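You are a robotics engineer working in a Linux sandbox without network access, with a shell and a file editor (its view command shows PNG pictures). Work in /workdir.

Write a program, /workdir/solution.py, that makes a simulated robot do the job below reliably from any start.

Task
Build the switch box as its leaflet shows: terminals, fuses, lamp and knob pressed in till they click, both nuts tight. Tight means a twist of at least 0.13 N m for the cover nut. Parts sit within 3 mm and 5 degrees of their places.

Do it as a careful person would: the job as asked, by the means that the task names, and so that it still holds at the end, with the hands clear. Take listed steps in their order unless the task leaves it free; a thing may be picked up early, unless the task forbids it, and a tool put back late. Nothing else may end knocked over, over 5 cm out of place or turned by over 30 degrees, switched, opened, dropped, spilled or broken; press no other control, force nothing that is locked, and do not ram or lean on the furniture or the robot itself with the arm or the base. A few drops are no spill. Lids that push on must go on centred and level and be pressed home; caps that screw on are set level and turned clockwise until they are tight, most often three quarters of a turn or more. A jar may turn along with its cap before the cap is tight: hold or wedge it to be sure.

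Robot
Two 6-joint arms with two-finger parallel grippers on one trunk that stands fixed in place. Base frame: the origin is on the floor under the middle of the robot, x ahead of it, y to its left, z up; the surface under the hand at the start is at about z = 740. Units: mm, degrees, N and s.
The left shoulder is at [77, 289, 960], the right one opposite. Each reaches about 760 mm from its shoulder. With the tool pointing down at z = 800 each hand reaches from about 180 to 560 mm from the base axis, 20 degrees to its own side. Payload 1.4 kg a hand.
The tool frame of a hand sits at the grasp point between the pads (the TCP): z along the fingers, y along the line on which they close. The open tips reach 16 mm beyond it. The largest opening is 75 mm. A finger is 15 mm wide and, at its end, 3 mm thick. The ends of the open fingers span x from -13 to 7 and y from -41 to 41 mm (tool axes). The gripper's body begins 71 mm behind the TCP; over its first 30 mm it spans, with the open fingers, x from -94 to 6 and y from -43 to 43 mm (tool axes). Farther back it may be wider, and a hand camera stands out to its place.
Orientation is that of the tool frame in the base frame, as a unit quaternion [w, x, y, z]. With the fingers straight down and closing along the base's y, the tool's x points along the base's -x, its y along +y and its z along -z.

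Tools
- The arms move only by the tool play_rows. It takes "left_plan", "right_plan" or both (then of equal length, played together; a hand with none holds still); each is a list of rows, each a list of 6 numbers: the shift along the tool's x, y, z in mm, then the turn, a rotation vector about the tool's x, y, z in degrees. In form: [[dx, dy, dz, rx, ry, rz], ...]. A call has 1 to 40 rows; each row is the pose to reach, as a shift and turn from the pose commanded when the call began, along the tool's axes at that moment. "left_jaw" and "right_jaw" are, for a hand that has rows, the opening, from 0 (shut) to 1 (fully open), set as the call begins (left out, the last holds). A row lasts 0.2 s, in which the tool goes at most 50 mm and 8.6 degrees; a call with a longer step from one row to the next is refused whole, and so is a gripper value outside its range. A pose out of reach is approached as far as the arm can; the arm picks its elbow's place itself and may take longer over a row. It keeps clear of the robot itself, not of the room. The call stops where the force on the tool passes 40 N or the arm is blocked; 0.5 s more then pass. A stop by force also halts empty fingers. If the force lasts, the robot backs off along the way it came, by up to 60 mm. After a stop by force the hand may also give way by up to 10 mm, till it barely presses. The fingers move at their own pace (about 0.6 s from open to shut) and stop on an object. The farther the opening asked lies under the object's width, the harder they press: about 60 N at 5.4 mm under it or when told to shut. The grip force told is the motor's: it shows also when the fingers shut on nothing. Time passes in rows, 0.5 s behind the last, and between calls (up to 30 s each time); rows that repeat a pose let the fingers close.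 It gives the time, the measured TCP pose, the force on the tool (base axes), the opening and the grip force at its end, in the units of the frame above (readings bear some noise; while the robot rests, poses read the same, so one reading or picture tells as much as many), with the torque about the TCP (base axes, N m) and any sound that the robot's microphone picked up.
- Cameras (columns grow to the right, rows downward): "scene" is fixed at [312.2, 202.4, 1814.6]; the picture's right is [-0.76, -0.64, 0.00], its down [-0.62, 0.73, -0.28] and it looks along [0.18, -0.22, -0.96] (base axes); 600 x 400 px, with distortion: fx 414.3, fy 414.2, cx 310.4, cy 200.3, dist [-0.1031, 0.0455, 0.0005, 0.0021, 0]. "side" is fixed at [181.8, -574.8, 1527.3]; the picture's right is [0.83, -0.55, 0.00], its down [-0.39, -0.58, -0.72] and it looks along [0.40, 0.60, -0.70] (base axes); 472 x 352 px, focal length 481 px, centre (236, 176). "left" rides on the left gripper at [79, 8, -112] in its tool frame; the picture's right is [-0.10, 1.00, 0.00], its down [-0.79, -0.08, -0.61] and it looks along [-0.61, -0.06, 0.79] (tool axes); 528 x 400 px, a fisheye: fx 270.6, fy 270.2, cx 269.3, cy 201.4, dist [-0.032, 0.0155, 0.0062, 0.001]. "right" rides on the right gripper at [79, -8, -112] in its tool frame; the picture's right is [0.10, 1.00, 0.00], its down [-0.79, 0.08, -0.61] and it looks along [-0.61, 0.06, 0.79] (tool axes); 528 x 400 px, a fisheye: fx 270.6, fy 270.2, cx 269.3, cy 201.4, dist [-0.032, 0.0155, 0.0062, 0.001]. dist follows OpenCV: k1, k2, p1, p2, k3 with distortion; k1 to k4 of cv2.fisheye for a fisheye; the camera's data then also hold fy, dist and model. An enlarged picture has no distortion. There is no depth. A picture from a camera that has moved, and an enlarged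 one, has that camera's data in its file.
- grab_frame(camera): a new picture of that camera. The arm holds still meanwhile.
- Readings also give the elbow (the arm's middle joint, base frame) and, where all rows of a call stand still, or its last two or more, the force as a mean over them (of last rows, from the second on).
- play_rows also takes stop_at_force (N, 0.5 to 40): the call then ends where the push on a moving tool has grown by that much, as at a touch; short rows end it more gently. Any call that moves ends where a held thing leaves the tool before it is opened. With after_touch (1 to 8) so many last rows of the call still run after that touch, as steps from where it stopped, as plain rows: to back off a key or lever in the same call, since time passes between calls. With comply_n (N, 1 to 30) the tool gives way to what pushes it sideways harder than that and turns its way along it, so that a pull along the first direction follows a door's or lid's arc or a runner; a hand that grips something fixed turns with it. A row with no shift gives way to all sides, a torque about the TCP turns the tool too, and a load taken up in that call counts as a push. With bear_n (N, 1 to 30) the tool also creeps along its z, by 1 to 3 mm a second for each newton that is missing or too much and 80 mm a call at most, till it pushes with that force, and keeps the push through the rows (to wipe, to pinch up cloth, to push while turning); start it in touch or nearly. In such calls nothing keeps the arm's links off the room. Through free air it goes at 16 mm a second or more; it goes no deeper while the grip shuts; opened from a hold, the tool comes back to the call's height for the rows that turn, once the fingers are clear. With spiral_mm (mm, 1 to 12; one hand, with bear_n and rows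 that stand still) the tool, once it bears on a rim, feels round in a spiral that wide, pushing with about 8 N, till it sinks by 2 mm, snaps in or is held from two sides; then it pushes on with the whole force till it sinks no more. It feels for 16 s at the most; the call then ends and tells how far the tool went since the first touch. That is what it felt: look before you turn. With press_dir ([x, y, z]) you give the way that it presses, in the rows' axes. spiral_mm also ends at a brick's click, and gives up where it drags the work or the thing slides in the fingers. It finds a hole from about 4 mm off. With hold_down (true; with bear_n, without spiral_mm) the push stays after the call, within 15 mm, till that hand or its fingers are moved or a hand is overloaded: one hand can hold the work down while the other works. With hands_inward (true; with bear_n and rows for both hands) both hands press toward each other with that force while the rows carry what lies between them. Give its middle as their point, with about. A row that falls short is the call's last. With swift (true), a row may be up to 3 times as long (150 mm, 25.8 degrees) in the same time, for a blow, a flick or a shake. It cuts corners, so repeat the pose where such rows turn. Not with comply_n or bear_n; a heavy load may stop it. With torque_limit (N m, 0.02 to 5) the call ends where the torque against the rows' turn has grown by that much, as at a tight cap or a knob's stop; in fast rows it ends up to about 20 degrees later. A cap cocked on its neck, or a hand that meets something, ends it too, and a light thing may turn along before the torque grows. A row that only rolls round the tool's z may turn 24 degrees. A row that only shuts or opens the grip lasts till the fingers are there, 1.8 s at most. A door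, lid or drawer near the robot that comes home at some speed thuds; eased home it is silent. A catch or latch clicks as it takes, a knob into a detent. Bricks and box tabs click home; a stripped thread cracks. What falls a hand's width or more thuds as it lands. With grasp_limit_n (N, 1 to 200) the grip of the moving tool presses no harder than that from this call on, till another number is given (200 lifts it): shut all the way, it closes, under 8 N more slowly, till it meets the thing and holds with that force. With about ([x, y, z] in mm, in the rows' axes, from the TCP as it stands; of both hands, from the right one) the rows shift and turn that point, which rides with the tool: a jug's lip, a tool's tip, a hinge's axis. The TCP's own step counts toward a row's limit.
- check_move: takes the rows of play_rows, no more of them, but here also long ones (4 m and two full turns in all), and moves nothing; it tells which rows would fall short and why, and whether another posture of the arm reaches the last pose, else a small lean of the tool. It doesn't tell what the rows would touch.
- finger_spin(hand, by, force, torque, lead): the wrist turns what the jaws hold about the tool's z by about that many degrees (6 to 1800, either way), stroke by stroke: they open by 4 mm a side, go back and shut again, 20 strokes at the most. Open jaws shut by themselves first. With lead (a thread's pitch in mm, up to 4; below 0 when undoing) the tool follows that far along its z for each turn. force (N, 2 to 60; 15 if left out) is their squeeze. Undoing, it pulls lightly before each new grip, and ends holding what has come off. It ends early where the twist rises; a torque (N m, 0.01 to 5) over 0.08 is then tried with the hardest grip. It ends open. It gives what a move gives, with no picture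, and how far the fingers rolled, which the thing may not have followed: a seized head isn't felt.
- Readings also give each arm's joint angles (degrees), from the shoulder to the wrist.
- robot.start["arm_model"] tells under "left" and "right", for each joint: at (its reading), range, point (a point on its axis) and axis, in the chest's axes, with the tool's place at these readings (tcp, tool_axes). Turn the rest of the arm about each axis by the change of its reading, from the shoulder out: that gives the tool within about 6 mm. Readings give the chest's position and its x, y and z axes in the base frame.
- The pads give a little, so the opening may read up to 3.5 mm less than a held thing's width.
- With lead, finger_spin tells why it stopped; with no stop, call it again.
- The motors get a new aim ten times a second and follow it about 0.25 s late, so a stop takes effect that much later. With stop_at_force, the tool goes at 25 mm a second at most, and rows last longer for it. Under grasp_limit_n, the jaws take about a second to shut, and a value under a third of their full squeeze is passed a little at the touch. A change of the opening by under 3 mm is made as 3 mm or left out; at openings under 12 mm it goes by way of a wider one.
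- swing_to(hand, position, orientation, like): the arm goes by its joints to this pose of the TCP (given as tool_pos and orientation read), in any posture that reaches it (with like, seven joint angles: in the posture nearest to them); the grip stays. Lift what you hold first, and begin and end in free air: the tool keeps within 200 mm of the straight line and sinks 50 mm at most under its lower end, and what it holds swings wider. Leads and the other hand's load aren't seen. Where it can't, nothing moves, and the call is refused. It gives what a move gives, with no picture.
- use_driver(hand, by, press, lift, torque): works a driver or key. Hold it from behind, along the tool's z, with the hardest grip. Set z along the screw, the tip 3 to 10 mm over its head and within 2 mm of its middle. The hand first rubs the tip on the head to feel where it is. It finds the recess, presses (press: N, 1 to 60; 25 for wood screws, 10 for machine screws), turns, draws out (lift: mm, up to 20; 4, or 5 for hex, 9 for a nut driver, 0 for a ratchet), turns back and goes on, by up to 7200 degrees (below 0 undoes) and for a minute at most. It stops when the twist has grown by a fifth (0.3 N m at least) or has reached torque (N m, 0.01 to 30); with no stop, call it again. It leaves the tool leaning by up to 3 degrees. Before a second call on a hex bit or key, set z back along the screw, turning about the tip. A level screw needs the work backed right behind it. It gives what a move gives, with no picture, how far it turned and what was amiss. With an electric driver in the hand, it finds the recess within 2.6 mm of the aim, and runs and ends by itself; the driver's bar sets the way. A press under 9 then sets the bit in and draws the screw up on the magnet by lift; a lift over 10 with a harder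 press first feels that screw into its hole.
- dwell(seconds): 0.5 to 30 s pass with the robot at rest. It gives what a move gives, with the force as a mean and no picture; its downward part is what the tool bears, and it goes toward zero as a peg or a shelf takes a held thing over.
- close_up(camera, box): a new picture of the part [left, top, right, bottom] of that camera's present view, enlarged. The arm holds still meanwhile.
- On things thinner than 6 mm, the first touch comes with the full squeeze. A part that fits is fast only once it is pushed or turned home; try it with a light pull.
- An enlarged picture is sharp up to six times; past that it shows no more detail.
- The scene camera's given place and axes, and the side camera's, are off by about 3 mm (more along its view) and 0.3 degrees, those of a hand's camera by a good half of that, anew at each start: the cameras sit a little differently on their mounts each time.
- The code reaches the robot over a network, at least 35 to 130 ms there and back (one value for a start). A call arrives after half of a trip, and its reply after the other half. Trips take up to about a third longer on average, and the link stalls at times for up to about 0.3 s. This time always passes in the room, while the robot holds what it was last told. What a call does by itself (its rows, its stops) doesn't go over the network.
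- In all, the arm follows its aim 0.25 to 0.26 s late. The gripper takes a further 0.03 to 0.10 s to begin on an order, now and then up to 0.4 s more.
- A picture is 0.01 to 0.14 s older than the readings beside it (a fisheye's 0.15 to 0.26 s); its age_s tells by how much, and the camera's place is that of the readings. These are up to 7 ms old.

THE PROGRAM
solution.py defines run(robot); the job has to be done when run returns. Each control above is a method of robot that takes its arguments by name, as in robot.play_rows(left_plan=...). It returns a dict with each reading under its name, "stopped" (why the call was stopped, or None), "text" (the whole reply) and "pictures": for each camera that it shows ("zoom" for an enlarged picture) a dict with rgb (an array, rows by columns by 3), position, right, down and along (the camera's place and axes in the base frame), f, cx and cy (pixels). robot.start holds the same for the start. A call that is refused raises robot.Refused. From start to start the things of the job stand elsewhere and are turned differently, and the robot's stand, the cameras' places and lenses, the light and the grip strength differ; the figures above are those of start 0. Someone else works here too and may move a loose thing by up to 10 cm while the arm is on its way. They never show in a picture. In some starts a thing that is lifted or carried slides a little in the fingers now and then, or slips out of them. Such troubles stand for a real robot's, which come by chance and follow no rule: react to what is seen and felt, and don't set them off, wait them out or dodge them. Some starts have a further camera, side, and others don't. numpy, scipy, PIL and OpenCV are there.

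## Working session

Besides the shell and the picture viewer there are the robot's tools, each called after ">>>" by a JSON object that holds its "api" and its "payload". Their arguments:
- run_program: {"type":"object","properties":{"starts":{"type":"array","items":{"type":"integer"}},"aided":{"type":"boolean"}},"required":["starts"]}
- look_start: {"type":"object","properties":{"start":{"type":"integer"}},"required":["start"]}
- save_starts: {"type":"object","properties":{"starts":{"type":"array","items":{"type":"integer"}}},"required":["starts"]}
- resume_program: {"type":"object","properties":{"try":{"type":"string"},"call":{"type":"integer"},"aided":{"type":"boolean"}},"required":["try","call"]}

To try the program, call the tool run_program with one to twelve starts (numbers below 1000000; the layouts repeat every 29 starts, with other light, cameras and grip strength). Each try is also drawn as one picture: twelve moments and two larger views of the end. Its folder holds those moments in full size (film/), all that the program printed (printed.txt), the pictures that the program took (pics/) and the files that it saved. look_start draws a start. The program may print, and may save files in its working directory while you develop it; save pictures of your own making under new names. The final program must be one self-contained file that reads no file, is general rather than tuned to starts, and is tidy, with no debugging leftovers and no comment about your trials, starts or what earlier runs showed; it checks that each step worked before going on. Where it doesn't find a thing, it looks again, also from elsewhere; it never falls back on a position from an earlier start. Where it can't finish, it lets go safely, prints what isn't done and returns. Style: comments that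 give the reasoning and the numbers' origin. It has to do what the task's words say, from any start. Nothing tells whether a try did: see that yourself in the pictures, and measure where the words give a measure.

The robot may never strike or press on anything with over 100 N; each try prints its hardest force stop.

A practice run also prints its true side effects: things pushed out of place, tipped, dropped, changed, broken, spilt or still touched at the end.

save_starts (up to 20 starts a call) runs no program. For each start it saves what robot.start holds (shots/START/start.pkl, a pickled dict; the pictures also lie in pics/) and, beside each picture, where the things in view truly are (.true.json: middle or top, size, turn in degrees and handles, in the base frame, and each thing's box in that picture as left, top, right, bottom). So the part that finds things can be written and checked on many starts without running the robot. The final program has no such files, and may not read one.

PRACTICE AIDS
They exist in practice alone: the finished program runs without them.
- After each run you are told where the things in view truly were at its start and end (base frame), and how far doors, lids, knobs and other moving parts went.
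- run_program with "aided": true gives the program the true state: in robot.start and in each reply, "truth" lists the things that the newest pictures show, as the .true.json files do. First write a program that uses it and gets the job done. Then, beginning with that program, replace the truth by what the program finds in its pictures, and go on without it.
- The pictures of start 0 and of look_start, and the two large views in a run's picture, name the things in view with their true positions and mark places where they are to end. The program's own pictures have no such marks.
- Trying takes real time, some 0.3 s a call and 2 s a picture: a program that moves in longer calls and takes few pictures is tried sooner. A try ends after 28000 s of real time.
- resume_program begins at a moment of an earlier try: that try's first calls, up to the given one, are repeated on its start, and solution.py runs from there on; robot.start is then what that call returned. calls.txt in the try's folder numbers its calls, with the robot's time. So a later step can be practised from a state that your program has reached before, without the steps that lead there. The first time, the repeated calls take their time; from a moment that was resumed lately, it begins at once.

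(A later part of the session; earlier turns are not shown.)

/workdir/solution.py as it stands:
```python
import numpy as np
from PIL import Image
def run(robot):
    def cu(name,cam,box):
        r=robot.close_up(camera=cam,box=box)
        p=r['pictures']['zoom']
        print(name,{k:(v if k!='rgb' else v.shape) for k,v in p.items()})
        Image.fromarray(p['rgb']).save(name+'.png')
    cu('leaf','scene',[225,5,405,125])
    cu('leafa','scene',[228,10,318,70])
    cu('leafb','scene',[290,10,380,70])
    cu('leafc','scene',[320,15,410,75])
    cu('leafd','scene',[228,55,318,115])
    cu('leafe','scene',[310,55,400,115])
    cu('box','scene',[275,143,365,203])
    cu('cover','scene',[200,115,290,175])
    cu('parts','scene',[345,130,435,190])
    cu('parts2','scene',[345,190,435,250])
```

View /workdir/tmp/m1.png

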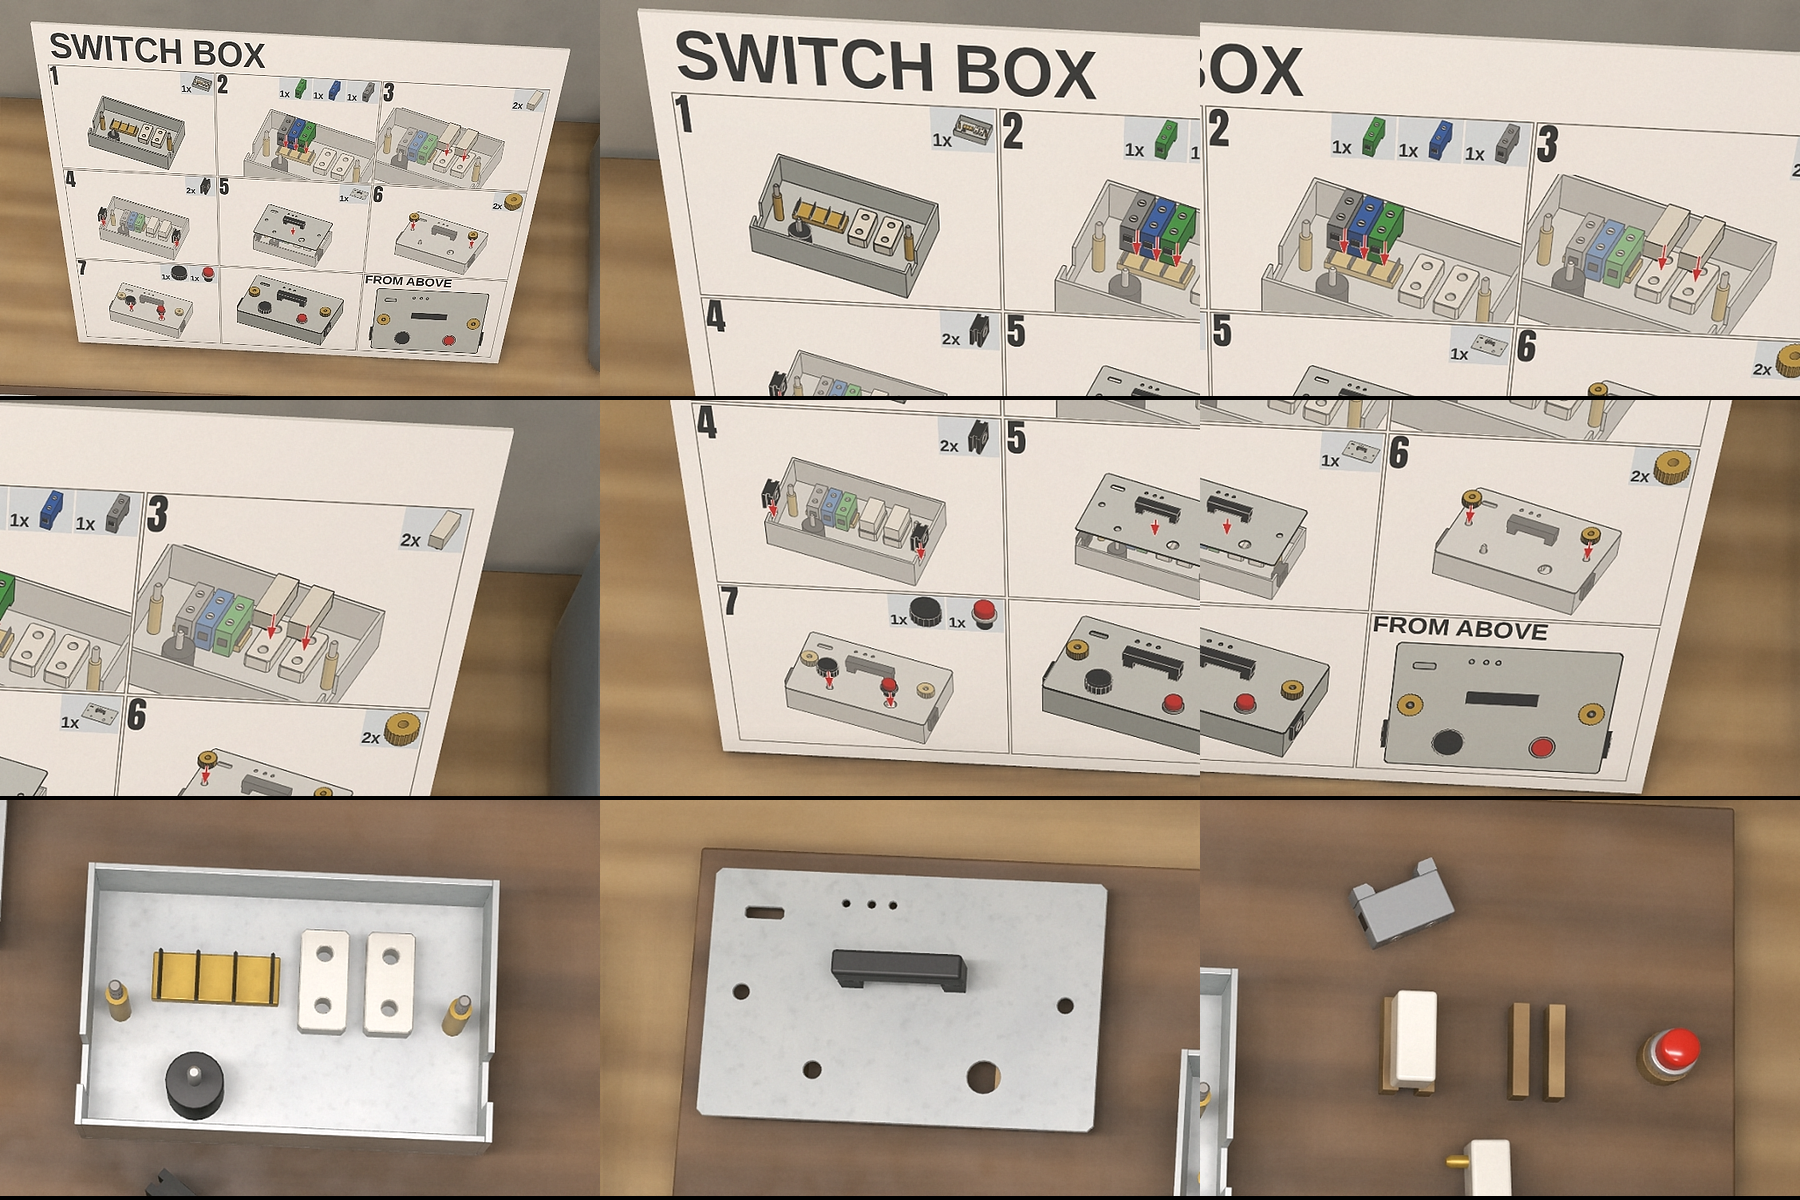

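View /workdir/runs/003_start4/film.png

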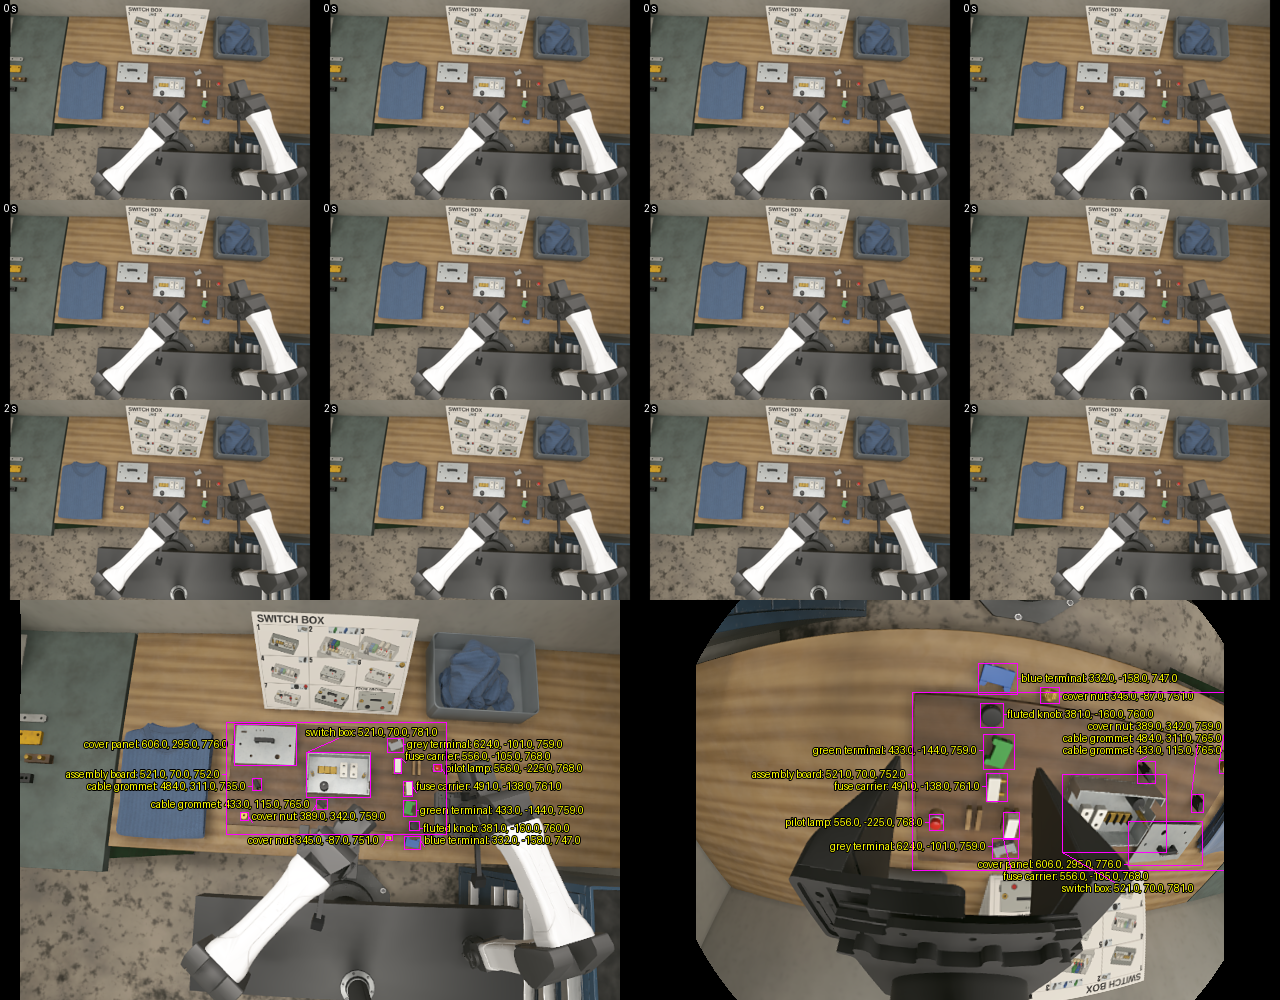

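```bash
cd /workdir; cat > tmp/lay.py <<'E'
import json,glob,pickle,sys
ab={'assembly board':'B','switch box':'box','cover panel':'cov','cable grommet':'gr','cover nut':'nut','fuse carrier':'fu','pilot lamp':'lamp','fluted knob':'knob','grey terminal':'gy','blue terminal':'bl','green terminal':'gn'}
for i in map(int,sys.argv[1:]):
    th={}
    for f in glob.glob(f'shots/{i}/pics/*.true.json'):
        for t in json.load(open(f))['things']:
            if t['name'] in ab: th[(t['name'],tuple(t['centre']))]=t
    s=pickle.load(open(f'shots/{i}/start.pkl','rb'))
    print(i,len(s['pictures']),' '.join(f"{ab.get(k[0],k[0])}({t['centre'][0]:.0f},{t['centre'][1]:.0f},{t['centre'][2]:.0f};{t.get('yaw')}/{t.get('tilt')})".replace('.0','') for k,t in sorted(th.items()) if k[0] not in('assembly board','cover panel')))
E
python3 tmp/lay.py $(seq 14 31); grep -ho '"[a-z_]*":' shots/*/pics/*.true.json | sort | uniq -c;  grep -ho '"name": "[a-z _]*"' shots/*/pics/*.true.json | sort | uniq -c; python3 -c "
import json
for t in json.load(open('shots/14/pics/000_scene.true.json'))['things']:
    if 'yaw' not in t: print(t)"
```

```text
14 4 bl(409,-110,759;-42/90) gr(503,244,765;-134/0) gr(628,103,765;74/0) nut(436,-38,759;100/0) nut(462,432,759;172/0) knob(461,-86,760;12/0) fu(556,-55,768;-90/0) fu(619,-116,761;162/90) gn(335,-20,747;24/90) gy(356,-196,757;180/101) lamp(556,-175,768;90/0) box(521,120,781;-90/0)
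15 4 bl(375,-197,759;69/90) gr(382,218,765;14/0) gr(410,-60,765;-151/0) nut(325,-214,747;-152/0) nut(448,295,759;179/0) knob(489,-200,760;-165/0) fu(556,-215,768;-90/0) fu(604,-134,761;88/90) gn(345,-129,754;-180/99) gy(356,-254,757;180/79) lamp(556,-275,768;90/0) box(521,20,781;-90/0)
16 4 bl(345,-66,754;180/104) gr(346,182,758;82/31) gr(390,130,765;-11/0) nut(420,389,759;87/0) nut(491,-115,759;90/0) knob(492,-31,760;173/0) fu(556,-115,768;-90/0) fu(607,-43,761;59/90) gn(407,-31,759;-147/90) gy(648,-219,756;-90/103) lamp(556,-175,768;90/0) box(521,120,781;-90/0)
17 4 bl(591,-129,759;60/90) gr(393,173,765;-46/0) gr(612,123,765;115/0) nut(410,-159,759;-123/0) nut(424,379,747;-71/180) knob(538,-122,760;164/0) fu(327,-227,749;-141/90) fu(480,-147,761;157/90) gn(360,-155,759;-170/90) gy(627,-273,759;-139/90) lamp(556,-275,768;90/0) box(521,20,781;-90/0)
18 4 bl(341,-43,747;163/90) gr(401,62,765;119/0) gr(466,232,765;90/0) nut(391,408,759;151/0) nut(491,-115,759;90/0) knob(488,-50,760;90/0) fu(422,-74,761;-9/90) fu(605,-104,761;-66/90) gn(353,-118,756;180/113) gy(638,-206,759;-97/90) lamp(556,-175,768;90/0) box(521,120,781;-90/0)
19 4 bl(506,-172,759;24/90) gr(423,7,765;14/0) gr(465,306,765;140/0) nut(399,337,759;-19/0) nut(427,-102,759;-84/0) knob(488,-100,760;90/0) fu(340,-166,755;-180/79) fu(404,-161,761;165/90) gn(605,-82,759;-16/90) gy(602,-231,759;109/90) lamp(556,-225,768;90/0) box(521,70,781;-90/0)
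20 4 bl(481,-150,759;86/90) gr(458,160,765;-61/0) gr(519,230,765;-59/0) nut(404,325,759;-67/0) nut(557,-181,759;-3/0) knob(593,-133,760;92/0) fu(345,-174,756;180/100) fu(478,-219,761;132/90) gn(345,-127,754;-180/91) gy(639,-298,759;-25/90) lamp(556,-275,768;90/0) box(521,20,781;-90/0)
21 4 bl(617,-170,759;178/90) gr(393,119,765;66/0) gr(665,57,765;166/0) nut(396,373,759;-57/0) nut(432,-103,759;155/0) knob(480,-110,760;-133/0) fu(534,-74,761;-66/90) fu(536,-164,768;84/0) gn(378,-109,759;73/90) gy(348,-214,755;-180/102) lamp(556,-225,768;90/0) box(521,70,781;-90/0)
22 4 bl(346,-33,754;-180/79) gr(406,354,765;-129/0) gr(644,187,765;96/0) nut(425,-101,759;138/0) nut(433,449,759;-122/0) knob(486,-106,760;-134/0) fu(431,-37,761;150/90) fu(556,-115,768;-90/0) gn(366,-112,759;176/90) gy(625,-175,759;162/90) lamp(556,-175,768;90/0) box(521,120,781;-90/0)
23 4 bl(402,-68,759;-120/90) gr(399,201,765;-52/0) gr(439,301,765;-79/0) nut(334,-88,747;-25/0) nut(467,413,759;-21/0) knob(480,-116,760;15/0) fu(556,-115,768;-90/0) fu(601,-58,761;-68/90) gn(494,-23,759;160/90) gy(606,-206,759;-45/90) lamp(556,-175,768;90/0) box(521,120,781;-90/0)
24 4 bl(331,-180,747;136/90) gr(371,-40,765;118/0) gr(397,162,765;-127/0) nut(322,-260,747;72/180) nut(438,292,759;176/0) knob(451,-177,760;-180/0) fu(443,-226,761;91/90) fu(622,-220,761;70/90) gn(511,-192,759;99/90) gy(622,-301,759;133/90) lamp(556,-325,768;90/0) box(521,-30,781;-90/0)
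25 4 bl(541,-223,759;-93/90) gr(385,-129,765;142/0) gr(615,20,765;78/0) nut(423,186,759;55/0) nut(491,-315,759;90/0) knob(345,-289,748;81/0) fu(478,-253,761;128/90) fu(619,-238,761;154/90) gn(396,-254,759;12/90) gy(637,-356,759;-47/90) lamp(556,-375,768;90/0) box(521,-80,781;-90/0)
26 4 bl(421,-120,766;-90/0) gr(408,33,765;-151/0) gr(408,327,765;-94/0) nut(487,437,759;-170/0) nut(592,-62,759;174/0) knob(322,-24,748;-104/0) fu(333,-93,754;-173/180) fu(537,-86,761;97/90) gn(436,-62,759;-21/90) gy(650,-88,759;62/90) lamp(556,-175,768;90/0) box(521,120,781;-90/0)
27 4 bl(324,-150,747;-128/90) gr(335,53,746;47/90) gr(517,290,765;-14/0) nut(365,-80,759;-105/0) nut(457,353,759;106/0) knob(415,-166,760;5/0) fu(544,-76,761;89/90) fu(602,-168,761;34/90) gn(471,-142,759;-159/90) gy(645,-81,759;138/90) lamp(556,-225,768;90/0) box(521,70,781;-90/0)
28 4 bl(528,-188,759;99/90) gr(419,164,765;-141/0) gr(429,263,765;-95/0) nut(391,-121,759;47/0) nut(488,341,759;174/0) knob(442,-168,760;157/0) fu(328,-174,749;-153/90) fu(585,-204,761;-151/90) gn(388,-172,759;-146/90) gy(628,-145,759;-120/90) lamp(556,-275,768;90/0) box(521,20,781;-90/0)
29 4 bl(438,-164,759;101/90) gr(409,169,765;-68/0) gr(422,-48,765;11/0) nut(327,-132,747;103/0) nut(464,378,759;-103/0) knob(614,-142,760;142/0) fu(516,-104,761;165/90) fu(520,-161,761;-3/90) gn(379,-141,759;58/90) gy(641,-250,759;-116/90) lamp(556,-225,768;90/0) box(521,70,781;-90/0)
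30 4 bl(546,-185,759;94/90) gr(487,-108,765;166/0) gr(494,218,765;-111/0) nut(332,-143,747;8/0) nut(463,361,750;178/52) knob(434,-205,760;-173/0) fu(556,-215,768;-90/0) fu(585,-126,761;180/90) gn(422,-142,759;-159/90) gy(640,-177,759;62/90) lamp(556,-275,768;90/0) box(521,20,781;-90/0)
31 4 bl(480,-244,759;-5/90) gr(345,-109,758;-95/29) gr(394,-19,765;154/0) nut(431,230,759;105/0) nut(491,-315,759;90/0) knob(362,-302,760;64/0) fu(538,-283,761;79/90) fu(604,-318,761;-141/90) gn(396,-263,759;-87/90) gy(421,-334,759;127/90) lamp(556,-375,768;90/0) box(521,-80,781;-90/0)
     16 "axis":
   2130 "box":
   2308 "centre":
   2292 "foot_top_z":
     32 "handles":
     16 "moves":
   2308 "name":
     16 "now":
     16 "shut_open":
   2292 "size":
    160 "things":
   2292 "tilt":
    160 "time_s":
   2292 "yaw":
    160 "name": "assembly board"
    160 "name": "blue terminal"
    320 "name": "cable grommet"
    320 "name": "cover nut"
    160 "name": "cover panel"
     16 "name": "ear defenders"
    160 "name": "fluted knob"
     32 "name": "folded work shirt"
    320 "name": "fuse carrier"
    160 "name": "green terminal"
    160 "name": "grey terminal"
    160 "name": "pilot lamp"
      4 "name": "safety goggles"
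    160 "name": "switch box"
     16 "name": "top tool cabinet drawer"
{'name': 'top tool cabinet drawer', 'centre': [-100.0, -617.0, 872.0], 'handles': [[-100.0, -454.0, 912.0]], 'moves': 'slides', 'axis': [0.0, 1.0, 0.0], 'now': 0.0, 'shut_open': [0.0, 375.0], 'box': [539, 107, 628, 208]}
```

>>> {"api": "look_start", "payload": {"start": 12}}

```text
time_s: 0.0
left_tool_pos: [272.8, 1.0, 976.4]
left_orientation: [0.005, 0.005, 1.0, -0.004]
left_force: [0.2, 0.6, 0.5]
left_wrist_torque: [0.05, 0.02, 0.02]
left_gripper_width: 75.0
left_gripper_force: 0.1
left_joint angles: [49.4, 27.1, 0.0, 71.6, 80.6, 90.2, 48.8]
left_elbow: [151.0, 193.0, 1194.9]
right_tool_pos: [287.4, -269.3, 1015.1]
right_orientation: [0.0, -0.002, 1.0, 0.005]
right_force: [-0.6, 0.8, -0.5]
right_wrist_torque: [0.01, 0.0, -0.01]
right_gripper_width: 75.0
right_gripper_force: 0.1
right_joint angles: [6.1, 0.6, 0.0, 96.0, 83.4, 89.4, 5.9]
right_elbow: [82.9, -298.0, 1224.0]
chest position: [0.0, 0.0, 960.0]
chest axes: [[1.0, 0.0, 0.0], [0.0, 1.0, 0.0], [0.0, 0.0, 1.0]]
pictures: runs/004_start12/pics/000_scene.png, runs/004_start12/pics/000_right.png, runs/004_start12/pics/000_left.png, runs/004_start12/pics/000_side.png
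```

View /workdir/runs/004_start12/pics/000_side.png

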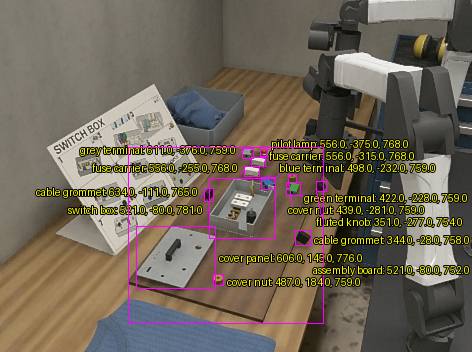

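View /workdir/runs/004_start12/pics/000_scene.png

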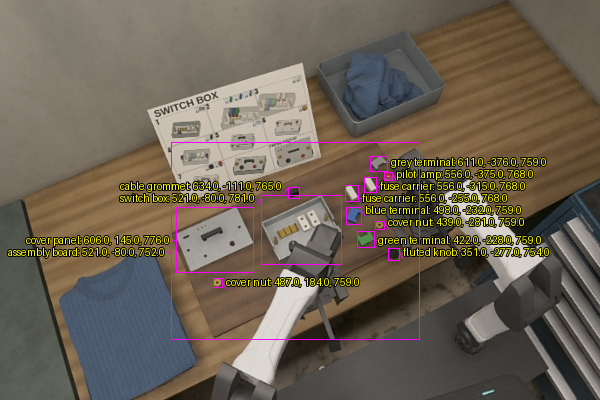

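```bash
mkdir -p /workdir/src /workdir/exp; cd /workdir
cat > exp/e1.py <<'E'
import numpy as np, pickle, time, os, sys
from PIL import Image
from scipy.spatial.transform import Rotation as Ro
def pose(r,h):
    T=np.eye(4); q=r[h+'_orientation']; T[:3,:3]=Ro.from_quat([q[1],q[2],q[3],q[0]]).as_matrix(); T[:3,3]=r[h+'_tool_pos']; return T
def run(robot):
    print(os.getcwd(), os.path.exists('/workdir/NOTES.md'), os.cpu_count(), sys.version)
    log=[]
    cmd={h:pose(robot.start,h) for h in('left','right')}
    def go(h,T,n=None,hold=0,**k):
        D=np.linalg.inv(cmd[h])@T
        rv=Ro.from_matrix(D[:3,:3]).as_rotvec(degrees=True)
        n=n or max(1,int(np.ceil(max(np.linalg.norm(D[:3,3])/30,np.linalg.norm(rv)/7))))
        rows=[list(np.r_[D[:3,3],rv]*min(1,(i+1)/n)) for i in range(n+hold)]
        t=time.time()
        r=robot.play_rows(**{h+'_plan':rows},**k)
        cmd[h]=T.copy()
        M=pose(r,h)
        print(h,'t=%.1f'%r['time_s'],'cmd',T[:3,3].round(1),'err',(M[:3,3]-T[:3,3]).round(1),Ro.from_matrix(M[:3,:3]@T[:3,:3].T).as_rotvec(degrees=True).round(1),'F',r[h+'_force'],r[h+'_joint angles'],r['stopped'],'%.2f'%(time.time()-t))
        log.append((h,T,{k:v for k,v in r.items() if k!='pictures'}))
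        return r
    def P(p,yaw=0,tilt=0):
        T=np.eye(4);T[:3,:3]=(Ro.from_euler('z',yaw,degrees=True)*Ro.from_euler('y',180-tilt,degrees=True)).as_matrix();T[:3,3]=p;return T
    r=go('left',P([330,330,950]))
    print(r['text'],list(r.keys()),list(r.get('pictures',{})))
    r=go('right',P([480,-60,860],30,20))
    print(robot.check_move(right_plan=[[0,0,300,0,0,0]])['text'])
    print(robot.check_move(right_plan=[[0,0,0,0,0,0]])['text'])
    for ax in range(3):
        for s in [1]*7+[-1]*10+[1]*3:
            T=cmd['right'].copy();T[ax,3]+=s*1.5
            go('right',T)
    t=time.time();r=robot.grab_frame(camera='right');print(time.time()-t,r['text'])
    t=time.time();r=robot.close_up(camera='right',box=[132,60,396,260]);print(time.time()-t,r['text'],{k:v for k,v in r['pictures']['zoom'].items() if k!='rgb'})
    pickle.dump(log,open('log.pkl','wb'))
E
cp exp/e1.py solution.py
```

```text
(no output)
```

>>> {"api": "run_program", "payload": {"starts": [4], "aided": true}}

```text
start 4: the program ran to its end; ended at 52 s after 66 calls; force stops 0; side effects: none; picture: runs/005_start4/film.png
truly, at the start (base frame, mm): cable grommet middle [433.0, 115.0, 765.0], turned 141.0 degrees; cable grommet middle [484.0, 311.0, 765.0], turned -60.0 degrees; cover panel middle [606.0, 295.0, 776.0], turned -90.0 degrees; grey terminal middle [624.0, -101.0, 759.0], turned -156.0 degrees; blue terminal middle [332.0, -158.0, 747.0], turned 170.0 degrees; green terminal middle [433.0, -144.0, 759.0], turned 75.0 degrees; fuse carrier middle [556.0, -105.0, 768.0], turned -90.0 degrees; cover nut middle [389.0, 342.0, 759.0], turned -80.0 degrees; fuse carrier middle [491.0, -138.0, 761.0], turned 89.0 degrees; cover nut middle [345.0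, -87.0, 751.0], turned 86.0 degrees; pilot lamp middle [556.0, -225.0, 768.0], turned 90.0 degrees; fluted knob middle [381.0, -160.0, 760.0], turned -9.0 degrees; switch box middle [521.0, 70.0, 781.0], turned -90.0 degrees; assembly board middle [521.0, 70.0, 752.0], turned -90.0 degrees
truly, at the end (base frame, mm): cable grommet middle [433.0, 115.0, 765.0], turned 141.0 degrees; cable grommet middle [484.0, 311.0, 765.0], turned -60.0 degrees; cover panel middle [606.0, 295.0, 776.0], turned -90.0 degrees; grey terminal middle [624.0, -101.0, 759.0], turned -156.0 degrees; blue terminal middle [332.0, -158.0, 747.0], turned 170.0 degrees; green terminal middle [433.0, -144.0, 759.0], turned 75.0 degrees; fuse carrier middle [556.0, -105.0, 768.0], turned -90.0 degrees; cover nut middle [389.0, 342.0, 759.0], turned -80.0 degrees; fuse carrier middle [491.0, -138.0, 761.0], turned 89.0 degrees; cover nut middle [345.0, -87.0, 751.0], turned 86.0 degrees; pilot lamp middle [556.0, -225.0, 768.0], turned 90.0 degrees; fluted knob middle [381.0, -160.0, 760.0], turned -9.0 degrees; switch box middle [521.0, 70.0, 781.0], turned -90.0 degrees; assembly board middle [521.0, 70.0, 752.0], turned -90.0 degrees; folded work shirt middle [490.0, 596.0, 769.0], turned -89.0 degrees; switch box leaflet middle [825.0, 99.0, 873.0], turned -90.0 degrees

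right t=40.8 cmd [480. -60. 869.] err [ -4.   -2.4 -13.2] [-1.1  0.9 -0. ] F [-2.5, -1.2, -2.0] [29.9, 42.4, 0.0, 74.5, 44.3, 90.4, -0.3] None 0.45
right t=41.6 cmd [480.  -60.  870.5] err [ -3.7  -2.1 -13.4] [-1.   0.8 -0. ] F [-2.6, -0.4, -2.4] [29.9, 42.4, 0.0, 74.2, 44.6, 90.4, -0.3] None 0.48
right t=42.3 cmd [480. -60. 869.] err [ -3.3  -2.  -11.1] [-1.   0.8 -0. ] F [-2.1, -0.8, -2.4] [29.9, 42.4, 0.0, 74.0, 44.8, 90.4, -0.3] None 0.47
right t=43.2 cmd [480.  -60.  867.5] err [-2.9 -2.4 -9.5] [-1.   0.8 -0.1] F [-0.7, 0.1, -1.4] [29.8, 42.4, 0.0, 74.0, 44.7, 90.4, -0.3] None 0.50
right t=43.9 cmd [480. -60. 866.] err [-3.  -2.1 -7.9] [-1.   0.8 -0. ] F [-0.9, 0.0, -0.5] [29.9, 42.4, 0.0, 74.0, 44.7, 90.4, -0.3] None 0.44
right t=44.7 cmd [480.  -60.  864.5] err [-2.8 -2.5 -6.5] [-1.   0.7 -0.1] F [0.8, 0.9, -0.3] [29.8, 42.4, 0.0, 74.0, 44.7, 90.3, -0.3] None 0.62
right t=45.5 cmd [480. -60. 863.] err [-2.8 -2.3 -5. ] [-0.9  0.7 -0. ] F [-0.8, 0.1, -0.9] [29.8, 42.4, 0.0, 74.0, 44.7, 90.3, -0.3] None 0.53
right t=46.3 cmd [480.  -60.  861.5] err [-2.4 -1.9 -3.4] [-0.9  0.7  0. ] F [1.0, 1.7, -0.5] [29.9, 42.4, 0.0, 74.1, 44.6, 90.4, -0.3] None 0.46
right t=47.0 cmd [480. -60. 860.] err [-1.7 -1.6 -1.7] [-0.7  0.4  0. ] F [2.1, 1.9, -0.1] [29.8, 42.4, 0.0, 74.1, 44.3, 90.3, -0.3] None 0.48
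right t=47.8 cmd [480.  -60.  858.5] err [-0.6 -0.4  0. ] [-0.6  0.2  0. ] F [3.0, 2.1, 1.0] [29.9, 42.4, 0.0, 74.1, 44.0, 90.4, -0.3] None 0.48
right t=48.6 cmd [480. -60. 857.] err [ 0.2 -0.1  1.4] [-0.6  0.1  0. ] F [3.4, 2.0, 0.4] [29.9, 42.4, 0.0, 74.1, 43.8, 90.4, -0.3] None 0.49
right t=49.4 cmd [480.  -60.  855.5] err [-0.4 -0.1  1.5] [-0.5 -0.   0.1] F [2.1, 1.2, 1.7] [29.9, 42.4, 0.0, 74.5, 43.4, 90.4, -0.3] None 0.51
right t=50.1 cmd [480. -60. 857.] err [-0.3 -0.6 -0.6] [-0.6  0.   0. ] F [3.0, 1.8, 0.1] [29.9, 42.4, 0.0, 74.6, 43.3, 90.3, -0.3] None 0.64
right t=50.9 cmd [480.  -60.  858.5] err [-0.3 -0.6 -2.1] [-0.6  0.   0. ] F [1.6, 1.1, 0.0] [29.9, 42.4, 0.0, 74.6, 43.3, 90.3, -0.3] None 0.47
right t=51.7 cmd [480. -60. 860.] err [-0.3 -0.6 -3.6] [-0.6  0.   0. ] F [1.4, 0.9, -0.2] [29.9, 42.4, 0.0, 74.6, 43.3, 90.3, -0.3] None 0.47
0.8806540966033936 taken
0.597614049911499 1.62 times; it has an f, cx and cy of its own {'position': array([ 387.1, -121.8,  936. ]), 'right': array([-0.5774,  0.8154, -0.0416]), 'down': array([0.4194, 0.3399, 0.8417]), 'along': array([ 0.7005,  0.4686, -0.5383]), 'f': 438.0, 'cx': 276.7, 'cy': 353.0, 'age_s': 0.207}
```

```bash
cd /workdir; ls runs; cut -c1-220 runs/*_start4/printed.txt | tail -n +11 | head -150
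```

```text
003_start4
004_start12
005_start4
/workdir/runs/005_start4 True 2 3.13.15 (main, Aug  5 2026, 12:25:43) [GCC 15.3.0]
left t=2.4 cmd [330. 330. 950.] err [-7.8 -3.6 -0.6] [0.1 1.1 1.4] F [-3.2, -0.1, -1.4] [-5.0, 9.0, 0.0, 102.0, 70.0, 90.2, -3.6] None 1.50
time_s: 2.4
left_tool_pos: [322.2, 326.4, 949.4]
left_orientation: [-0.01, -0.012, 1.0, 0.001]
left_force: [-3.2, -0.1, -1.4]
left_wrist_torque: [-0.06, 0.03, 0.05]
left_gripper_width: 75.0
left_gripper_force: 0.0
left_joint angles: [-5.0, 9.0, 0.0, 102.0, 70.0, 90.2, -3.6]
left_elbow: [120.9, 305.2, 1220.9]
right_tool_pos: [344.3, -198.2, 974.0]
right_orientation: [0.005, -0.001, 1.0, -0.005]
right_force: [0.0, 1.0, 0.8]
right_wrist_torque: [0.02, 0.03, 0.01]
right_gripper_width: 75.0
right_gripper_force: 0.0
right_joint angles: [17.6, 15.4, 0.0, 88.3, 75.9, 90.8, 17.5]
right_elbow: [145.9, -273.2, 1215.0]
left joints allow a turn about the tool's z of: [120.0, -130.0]
chest position: [0.0, -0.2, 960.0]
chest axes: [[1.0, 0.0, 0.0], [0.0, 1.0, 0.0], [0.0, 0.0, 1.0]] ['stopped', 'text', 'time_s', 'left_tool_pos', 'left_orientation', 'left_force', 'left_wrist_torque', 'left_gripper_width', 'left_gripper_force', 'left_join
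right t=4.8 cmd [480. -60. 860.] err [-5.2 -7.7  3.2] [-0.8  0.8 -1.3] F [-4.2, -3.5, -0.4] [29.4, 40.9, 0.0, 75.4, 44.8, 90.5, 0.6] None 1.50
right hand would fall short: row 1 (row 1: the arm is stretched; short by 48.0 mm and 0.0 degrees; no clear posture reaches the last pose from here; it does with the tool turned by [15.0, -26.0, 0.0] degrees about the ba
every row is in reach
right t=5.9 cmd [481.5 -60.  860. ] err [-3.4 -6.2  5.3] [-0.6 -0.  -0.8] F [-4.5, -2.5, 0.6] [29.4, 41.0, 0.0, 75.0, 44.4, 90.5, 0.0] None 0.71
right t=6.7 cmd [483. -60. 860.] err [-3.  -5.7  5.1] [-0.5 -0.  -0.7] F [-5.2, -2.6, -1.1] [29.4, 41.3, 0.0, 74.5, 44.4, 90.5, -0.1] None 0.77
right t=7.5 cmd [484.5 -60.  860. ] err [-2.4 -4.4  5.7] [-0.4 -0.4 -0.6] F [-5.8, -3.0, -1.0] [29.3, 41.6, 0.0, 73.9, 44.4, 90.5, -0.2] None 0.51
right t=8.2 cmd [486. -60. 860.] err [-1.9 -4.   5.8] [-0.3 -0.6 -0.7] F [-5.9, -4.3, 0.2] [29.3, 41.9, 0.0, 73.4, 44.4, 90.5, -0.3] None 0.49
right t=9.0 cmd [487.5 -60.  860. ] err [-2.4 -4.   5.3] [-0.3 -0.6 -0.6] F [-5.5, -3.6, -0.8] [29.2, 42.1, 0.0, 73.1, 44.5, 90.4, -0.4] None 0.50
right t=9.8 cmd [489. -60. 860.] err [-1.4 -3.   6.7] [-0.1 -0.9 -0.5] F [-5.9, -2.5, -0.1] [29.2, 42.3, 0.0, 72.6, 44.5, 90.4, -0.5] None 0.49
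right t=10.6 cmd [490.5 -60.  860. ] err [-1.7 -2.4  5.5] [-0.1 -0.9 -0.5] F [-6.5, -3.1, -0.2] [29.2, 42.6, 0.0, 72.2, 44.5, 90.4, -0.5] None 0.47
right t=11.3 cmd [489. -60. 860.] err [-0.2 -2.2  5.5] [-0.2 -0.9 -0.4] F [-4.7, -3.2, -1.4] [29.2, 42.6, 0.0, 72.2, 44.5, 90.4, -0.5] None 0.49
right t=12.1 cmd [487.5 -60.  860. ] err [ 1.1 -1.9  5.6] [-0.2 -0.9 -0.4] F [-3.6, -1.8, 0.0] [29.2, 42.6, 0.0, 72.2, 44.5, 90.4, -0.5] None 0.73
right t=12.9 cmd [486. -60. 860.] err [ 2.3 -1.6  5.6] [-0.2 -0.9 -0.3] F [-1.1, -1.0, -0.1] [29.3, 42.6, 0.0, 72.2, 44.4, 90.4, -0.5] None 0.52
right t=13.7 cmd [484.5 -60.  860. ] err [ 3.6 -1.4  5.7] [-0.2 -0.9 -0.3] F [1.5, 1.2, 1.3] [29.3, 42.6, 0.0, 72.3, 44.4, 90.4, -0.5] None 0.52
right t=14.4 cmd [483. -60. 860.] err [ 3.5 -1.6  4.4] [-0.3 -0.6 -0.3] F [1.8, 1.4, 1.5] [29.4, 42.5, 0.0, 72.6, 44.4, 90.4, -0.5] None 0.52
right t=15.2 cmd [481.5 -60.  860. ] err [ 2.4 -3.1  1.4] [-0.6 -0.2 -0.3] F [3.2, 1.7, -0.3] [29.4, 42.5, 0.0, 73.2, 44.4, 90.4, -0.5] None 0.52
right t=16.0 cmd [480. -60. 860.] err [ 0.8 -4.4 -2. ] [-0.9  0.4 -0.4] F [4.1, 2.0, 1.4] [29.4, 42.5, 0.0, 73.9, 44.3, 90.4, -0.5] None 0.51
right t=16.8 cmd [478.5 -60.  860. ] err [ 1.3 -4.9 -3.5] [-0.9  0.5 -0.4] F [3.8, 1.8, 0.5] [29.4, 42.5, 0.0, 74.3, 44.1, 90.4, -0.5] None 0.51
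right t=17.5 cmd [477. -60. 860.] err [ 0.9 -5.6 -6.5] [-1.1  0.8 -0.3] F [4.8, 0.6, 1.2] [29.5, 42.5, 0.0, 75.0, 43.8, 90.4, -0.5] None 0.68
right t=18.3 cmd [475.5 -60.  860. ] err [ 0.  -5.5 -9.1] [-1.2  1.  -0.1] F [5.0, 2.8, 0.2] [29.6, 42.4, 0.0, 75.6, 43.5, 90.4, -0.5] None 0.51
right t=19.1 cmd [477. -60. 860.] err [-1.4 -5.3 -9.1] [-1.2  1.  -0.1] F [3.9, 1.2, -0.2] [29.6, 42.4, 0.0, 75.6, 43.4, 90.4, -0.5] None 0.48
right t=19.9 cmd [478.5 -60.  860. ] err [-2.9 -5.3 -9.1] [-1.2  1.1 -0.1] F [0.6, 0.5, -0.7] [29.6, 42.5, 0.0, 75.6, 43.5, 90.4, -0.5] None 0.47
right t=20.6 cmd [480. -60. 860.] err [-4.3 -5.2 -9.1] [-1.2  1.1 -0.1] F [0.0, -1.3, -1.6] [29.6, 42.5, 0.0, 75.5, 43.5, 90.4, -0.5] None 0.47
right t=21.4 cmd [480.  -58.5 860. ] err [-4.3 -6.6 -9. ] [-1.1  1.  -0. ] F [-2.1, -1.3, -1.5] [29.7, 42.5, 0.0, 75.5, 43.5, 90.4, -0.5] None 0.49
right t=22.2 cmd [480. -57. 860.] err [-3.9 -7.5 -8.4] [-1.1  0.9 -0. ] F [-2.3, -1.7, -1.7] [29.7, 42.5, 0.0, 75.4, 43.5, 90.4, -0.4] None 0.48
right t=22.9 cmd [480.  -55.5 860. ] err [-2.  -6.2 -5.8] [-0.8  0.5  0. ] F [-2.4, -2.0, -1.0] [29.8, 42.5, 0.0, 74.8, 43.5, 90.4, -0.3] None 0.68
right t=23.7 cmd [480. -54. 860.] err [-1.6 -5.6 -4.5] [-0.6  0.2  0. ] F [-3.4, -2.2, -1.8] [30.0, 42.5, 0.0, 74.5, 43.5, 90.4, -0.2] None 0.48
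right t=24.5 cmd [480.  -52.5 860. ] err [-0.2 -5.5 -2.7] [-0.5 -0.   0.1] F [-4.0, -3.2, -1.2] [30.1, 42.5, 0.0, 74.2, 43.5, 90.4, -0.1] None 0.48
right t=25.3 cmd [480. -51. 860.] err [-0.4 -5.3 -2. ] [-0.3 -0.1  0.1] F [-4.0, -2.7, -1.4] [30.3, 42.5, 0.0, 74.0, 43.5, 90.4, 0.1] None 0.48
right t=26.0 cmd [480.  -49.5 860. ] err [ 0.5 -4.6 -0.2] [-0.1 -0.4  0.1] F [-4.0, -3.9, -1.3] [30.4, 42.5, 0.0, 73.6, 43.5, 90.4, 0.2] None 0.51
right t=26.8 cmd [480. -51. 860.] err [ 1.3 -2.6  1. ] [ 0.1 -0.6  0. ] F [-2.1, -2.0, -0.7] [30.4, 42.5, 0.0, 73.4, 43.5, 90.4, 0.3] None 0.53
right t=27.6 cmd [480.  -52.5 860. ] err [ 1.4 -1.2  1. ] [ 0.1 -0.6  0. ] F [-1.3, 0.0, 0.1] [30.4, 42.5, 0.0, 73.4, 43.5, 90.4, 0.3] None 0.50
right t=28.3 cmd [480. -54. 860.] err [ 1.7 -0.1  0.9] [ 0.1 -0.6  0. ] F [-0.3, -0.2, 1.2] [30.4, 42.5, 0.0, 73.4, 43.5, 90.4, 0.2] None 0.69
right t=29.1 cmd [480.  -55.5 860. ] err [1.6 1.3 0.9] [ 0.1 -0.6  0. ] F [0.9, 0.5, -0.6] [30.3, 42.5, 0.0, 73.4, 43.5, 90.4, 0.2] None 0.49
right t=29.9 cmd [480. -57. 860.] err [2.3 1.6 1. ] [ 0.1 -0.6 -0.1] F [0.2, 0.8, -0.3] [30.2, 42.5, 0.0, 73.4, 43.5, 90.4, 0.2] None 0.47
right t=30.7 cmd [480.  -58.5 860. ] err [2.4 2.7 1. ] [-0.  -0.6 -0.3] F [2.6, 2.1, -0.1] [30.1, 42.5, 0.0, 73.5, 43.5, 90.4, 0.2] None 0.47
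right t=31.4 cmd [480. -60. 860.] err [ 1.3  3.1 -0.4] [-0.1 -0.4 -0.1] F [4.2, 2.4, 1.3] [30.1, 42.5, 0.0, 73.8, 43.5, 90.4, 0.1] None 0.47
right t=32.2 cmd [480.  -61.5 860. ] err [-1.1  3.1 -3. ] [-0.4  0.1 -0.1] F [3.6, 2.8, 0.2] [30.1, 42.4, 0.0, 74.3, 43.5, 90.4, 0.1] None 0.47
right t=33.1 cmd [480. -63. 860.] err [-1.6  3.1 -4.2] [-0.5  0.3 -0.1] F [3.7, 2.2, 0.5] [30.0, 42.4, 0.0, 74.6, 43.5, 90.4, -0.1] None 0.51
right t=33.8 cmd [480.  -64.5 860. ] err [-1.   3.  -4.3] [-0.6  0.2 -0.1] F [3.5, 3.0, 0.8] [29.8, 42.4, 0.0, 74.6, 43.5, 90.4, -0.3] None 0.63
right t=34.6 cmd [480. -63. 860.] err [-1.1  1.3 -4.4] [-0.7  0.3 -0.1] F [4.3, 1.8, 0.4] [29.8, 42.4, 0.0, 74.7, 43.5, 90.4, -0.3] None 0.45
right t=35.4 cmd [480.  -61.5 860. ] err [-1.2 -0.2 -4.5] [-0.7  0.3 -0.1] F [4.3, 1.7, -1.2] [29.8, 42.4, 0.0, 74.7, 43.5, 90.4, -0.3] None 0.47
right t=36.2 cmd [480. -60. 860.] err [-1.4 -1.2 -4.5] [-0.7  0.3  0. ] F [1.9, 0.2, -1.0] [29.9, 42.4, 0.0, 74.6, 43.5, 90.4, -0.3] None 0.48
right t=36.9 cmd [480.  -60.  861.5] err [-1.4 -1.  -5.8] [-0.7  0.3  0. ] F [-0.2, 0.1, -0.8] [29.9, 42.4, 0.0, 74.6, 43.5, 90.4, -0.3] None 0.49
right t=37.7 cmd [480. -60. 863.] err [-1.4 -1.  -7.2] [-0.7  0.3  0. ] F [0.9, -0.6, -0.4] [29.9, 42.4, 0.0, 74.6, 43.5, 90.4, -0.3] None 0.49
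right t=38.5 cmd [480.  -60.  864.5] err [-1.2 -1.2 -8.6] [-0.7  0.3  0. ] F [-1.0, 0.8, -0.2] [29.9, 42.4, 0.0, 74.6, 43.5, 90.4, -0.3] None 0.46
right t=39.2 cmd [480. -60. 866.] err [ -2.2  -1.3 -10.1] [-0.8  0.5  0. ] F [-0.7, -0.9, -1.3] [29.9, 42.4, 0.0, 74.6, 43.8, 90.4, -0.3] None 0.64
right t=40.0 cmd [480.  -60.  867.5] err [ -3.1  -1.9 -11.7] [-0.9  0.7 -0. ] F [-1.6, -0.1, -1.5] [29.9, 42.4, 0.0, 74.6, 44.1, 90.4, -0.3] None 0.46
right t=40.8 cmd [480. -60. 869.] err [ -4.   -2.4 -13.2] [-1.1  0.9 -0. ] F [-2.5, -1.2, -2.0] [29.9, 42.4, 0.0, 74.5, 44.3, 90.4, -0.3] None 0.45
right t=41.6 cmd [480.  -60.  870.5] err [ -3.7  -2.1 -13.4] [-1.   0.8 -0. ] F [-2.6, -0.4, -2.4] [29.9, 42.4, 0.0, 74.2, 44.6, 90.4, -0.3] None 0.48
right t=42.3 cmd [480. -60. 869.] err [ -3.3  -2.  -11.1] [-1.   0.8 -0. ] F [-2.1, -0.8, -2.4] [29.9, 42.4, 0.0, 74.0, 44.8, 90.4, -0.3] None 0.47
right t=43.2 cmd [480.  -60.  867.5] err [-2.9 -2.4 -9.5] [-1.   0.8 -0.1] F [-0.7, 0.1, -1.4] [29.8, 42.4, 0.0, 74.0, 44.7, 90.4, -0.3] None 0.50
right t=43.9 cmd [480. -60. 866.] err [-3.  -2.1 -7.9] [-1.   0.8 -0. ] F [-0.9, 0.0, -0.5] [29.9, 42.4, 0.0, 74.0, 44.7, 90.4, -0.3] None 0.44
right t=44.7 cmd [480.  -60.  864.5] err [-2.8 -2.5 -6.5] [-1.   0.7 -0.1] F [0.8, 0.9, -0.3] [29.8, 42.4, 0.0, 74.0, 44.7, 90.3, -0.3] None 0.62
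right t=45.5 cmd [480. -60. 863.] err [-2.8 -2.3 -5. ] [-0.9  0.7 -0. ] F [-0.8, 0.1, -0.9] [29.8, 42.4, 0.0, 74.0, 44.7, 90.3, -0.3] None 0.53
right t=46.3 cmd [480.  -60.  861.5] err [-2.4 -1.9 -3.4] [-0.9  0.7  0. ] F [1.0, 1.7, -0.5] [29.9, 42.4, 0.0, 74.1, 44.6, 90.4, -0.3] None 0.46
right t=47.0 cmd [480. -60. 860.] err [-1.7 -1.6 -1.7] [-0.7  0.4  0. ] F [2.1, 1.9, -0.1] [29.8, 42.4, 0.0, 74.1, 44.3, 90.3, -0.3] None 0.48
right t=47.8 cmd [480.  -60.  858.5] err [-0.6 -0.4  0. ] [-0.6  0.2  0. ] F [3.0, 2.1, 1.0] [29.9, 42.4, 0.0, 74.1, 44.0, 90.4, -0.3] None 0.48
right t=48.6 cmd [480. -60. 857.] err [ 0.2 -0.1  1.4] [-0.6  0.1  0. ] F [3.4, 2.0, 0.4] [29.9, 42.4, 0.0, 74.1, 43.8, 90.4, -0.3] None 0.49
right t=49.4 cmd [480.  -60.  855.5] err [-0.4 -0.1  1.5] [-0.5 -0.   0.1] F [2.1, 1.2, 1.7] [29.9, 42.4, 0.0, 74.5, 43.4, 90.4, -0.3] None 0.51
right t=50.1 cmd [480. -60. 857.] err [-0.3 -0.6 -0.6] [-0.6  0.   0. ] F [3.0, 1.8, 0.1] [29.9, 42.4, 0.0, 74.6, 43.3, 90.3, -0.3] None 0.64
right t=50.9 cmd [480.  -60.  858.5] err [-0.3 -0.6 -2.1] [-0.6  0.   0. ] F [1.6, 1.1, 0.0] [29.9, 42.4, 0.0, 74.6, 43.3, 90.3, -0.3] None 0.47
right t=51.7 cmd [480. -60. 860.] err [-0.3 -0.6 -3.6] [-0.6  0.   0. ] F [1.4, 0.9, -0.2] [29.9, 42.4, 0.0, 74.6, 43.3, 90.3, -0.3] None 0.47
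0.8806540966033936 taken
0.597614049911499 1.62 times; it has an f, cx and cy of its own {'position': array([ 387.1, -121.8,  936. ]), 'right': array([-0.5774,  0.8154, -0.0416]), 'down': array([0.4194, 0.3399, 0.8417]), 'along': array([ 0.7005,
```

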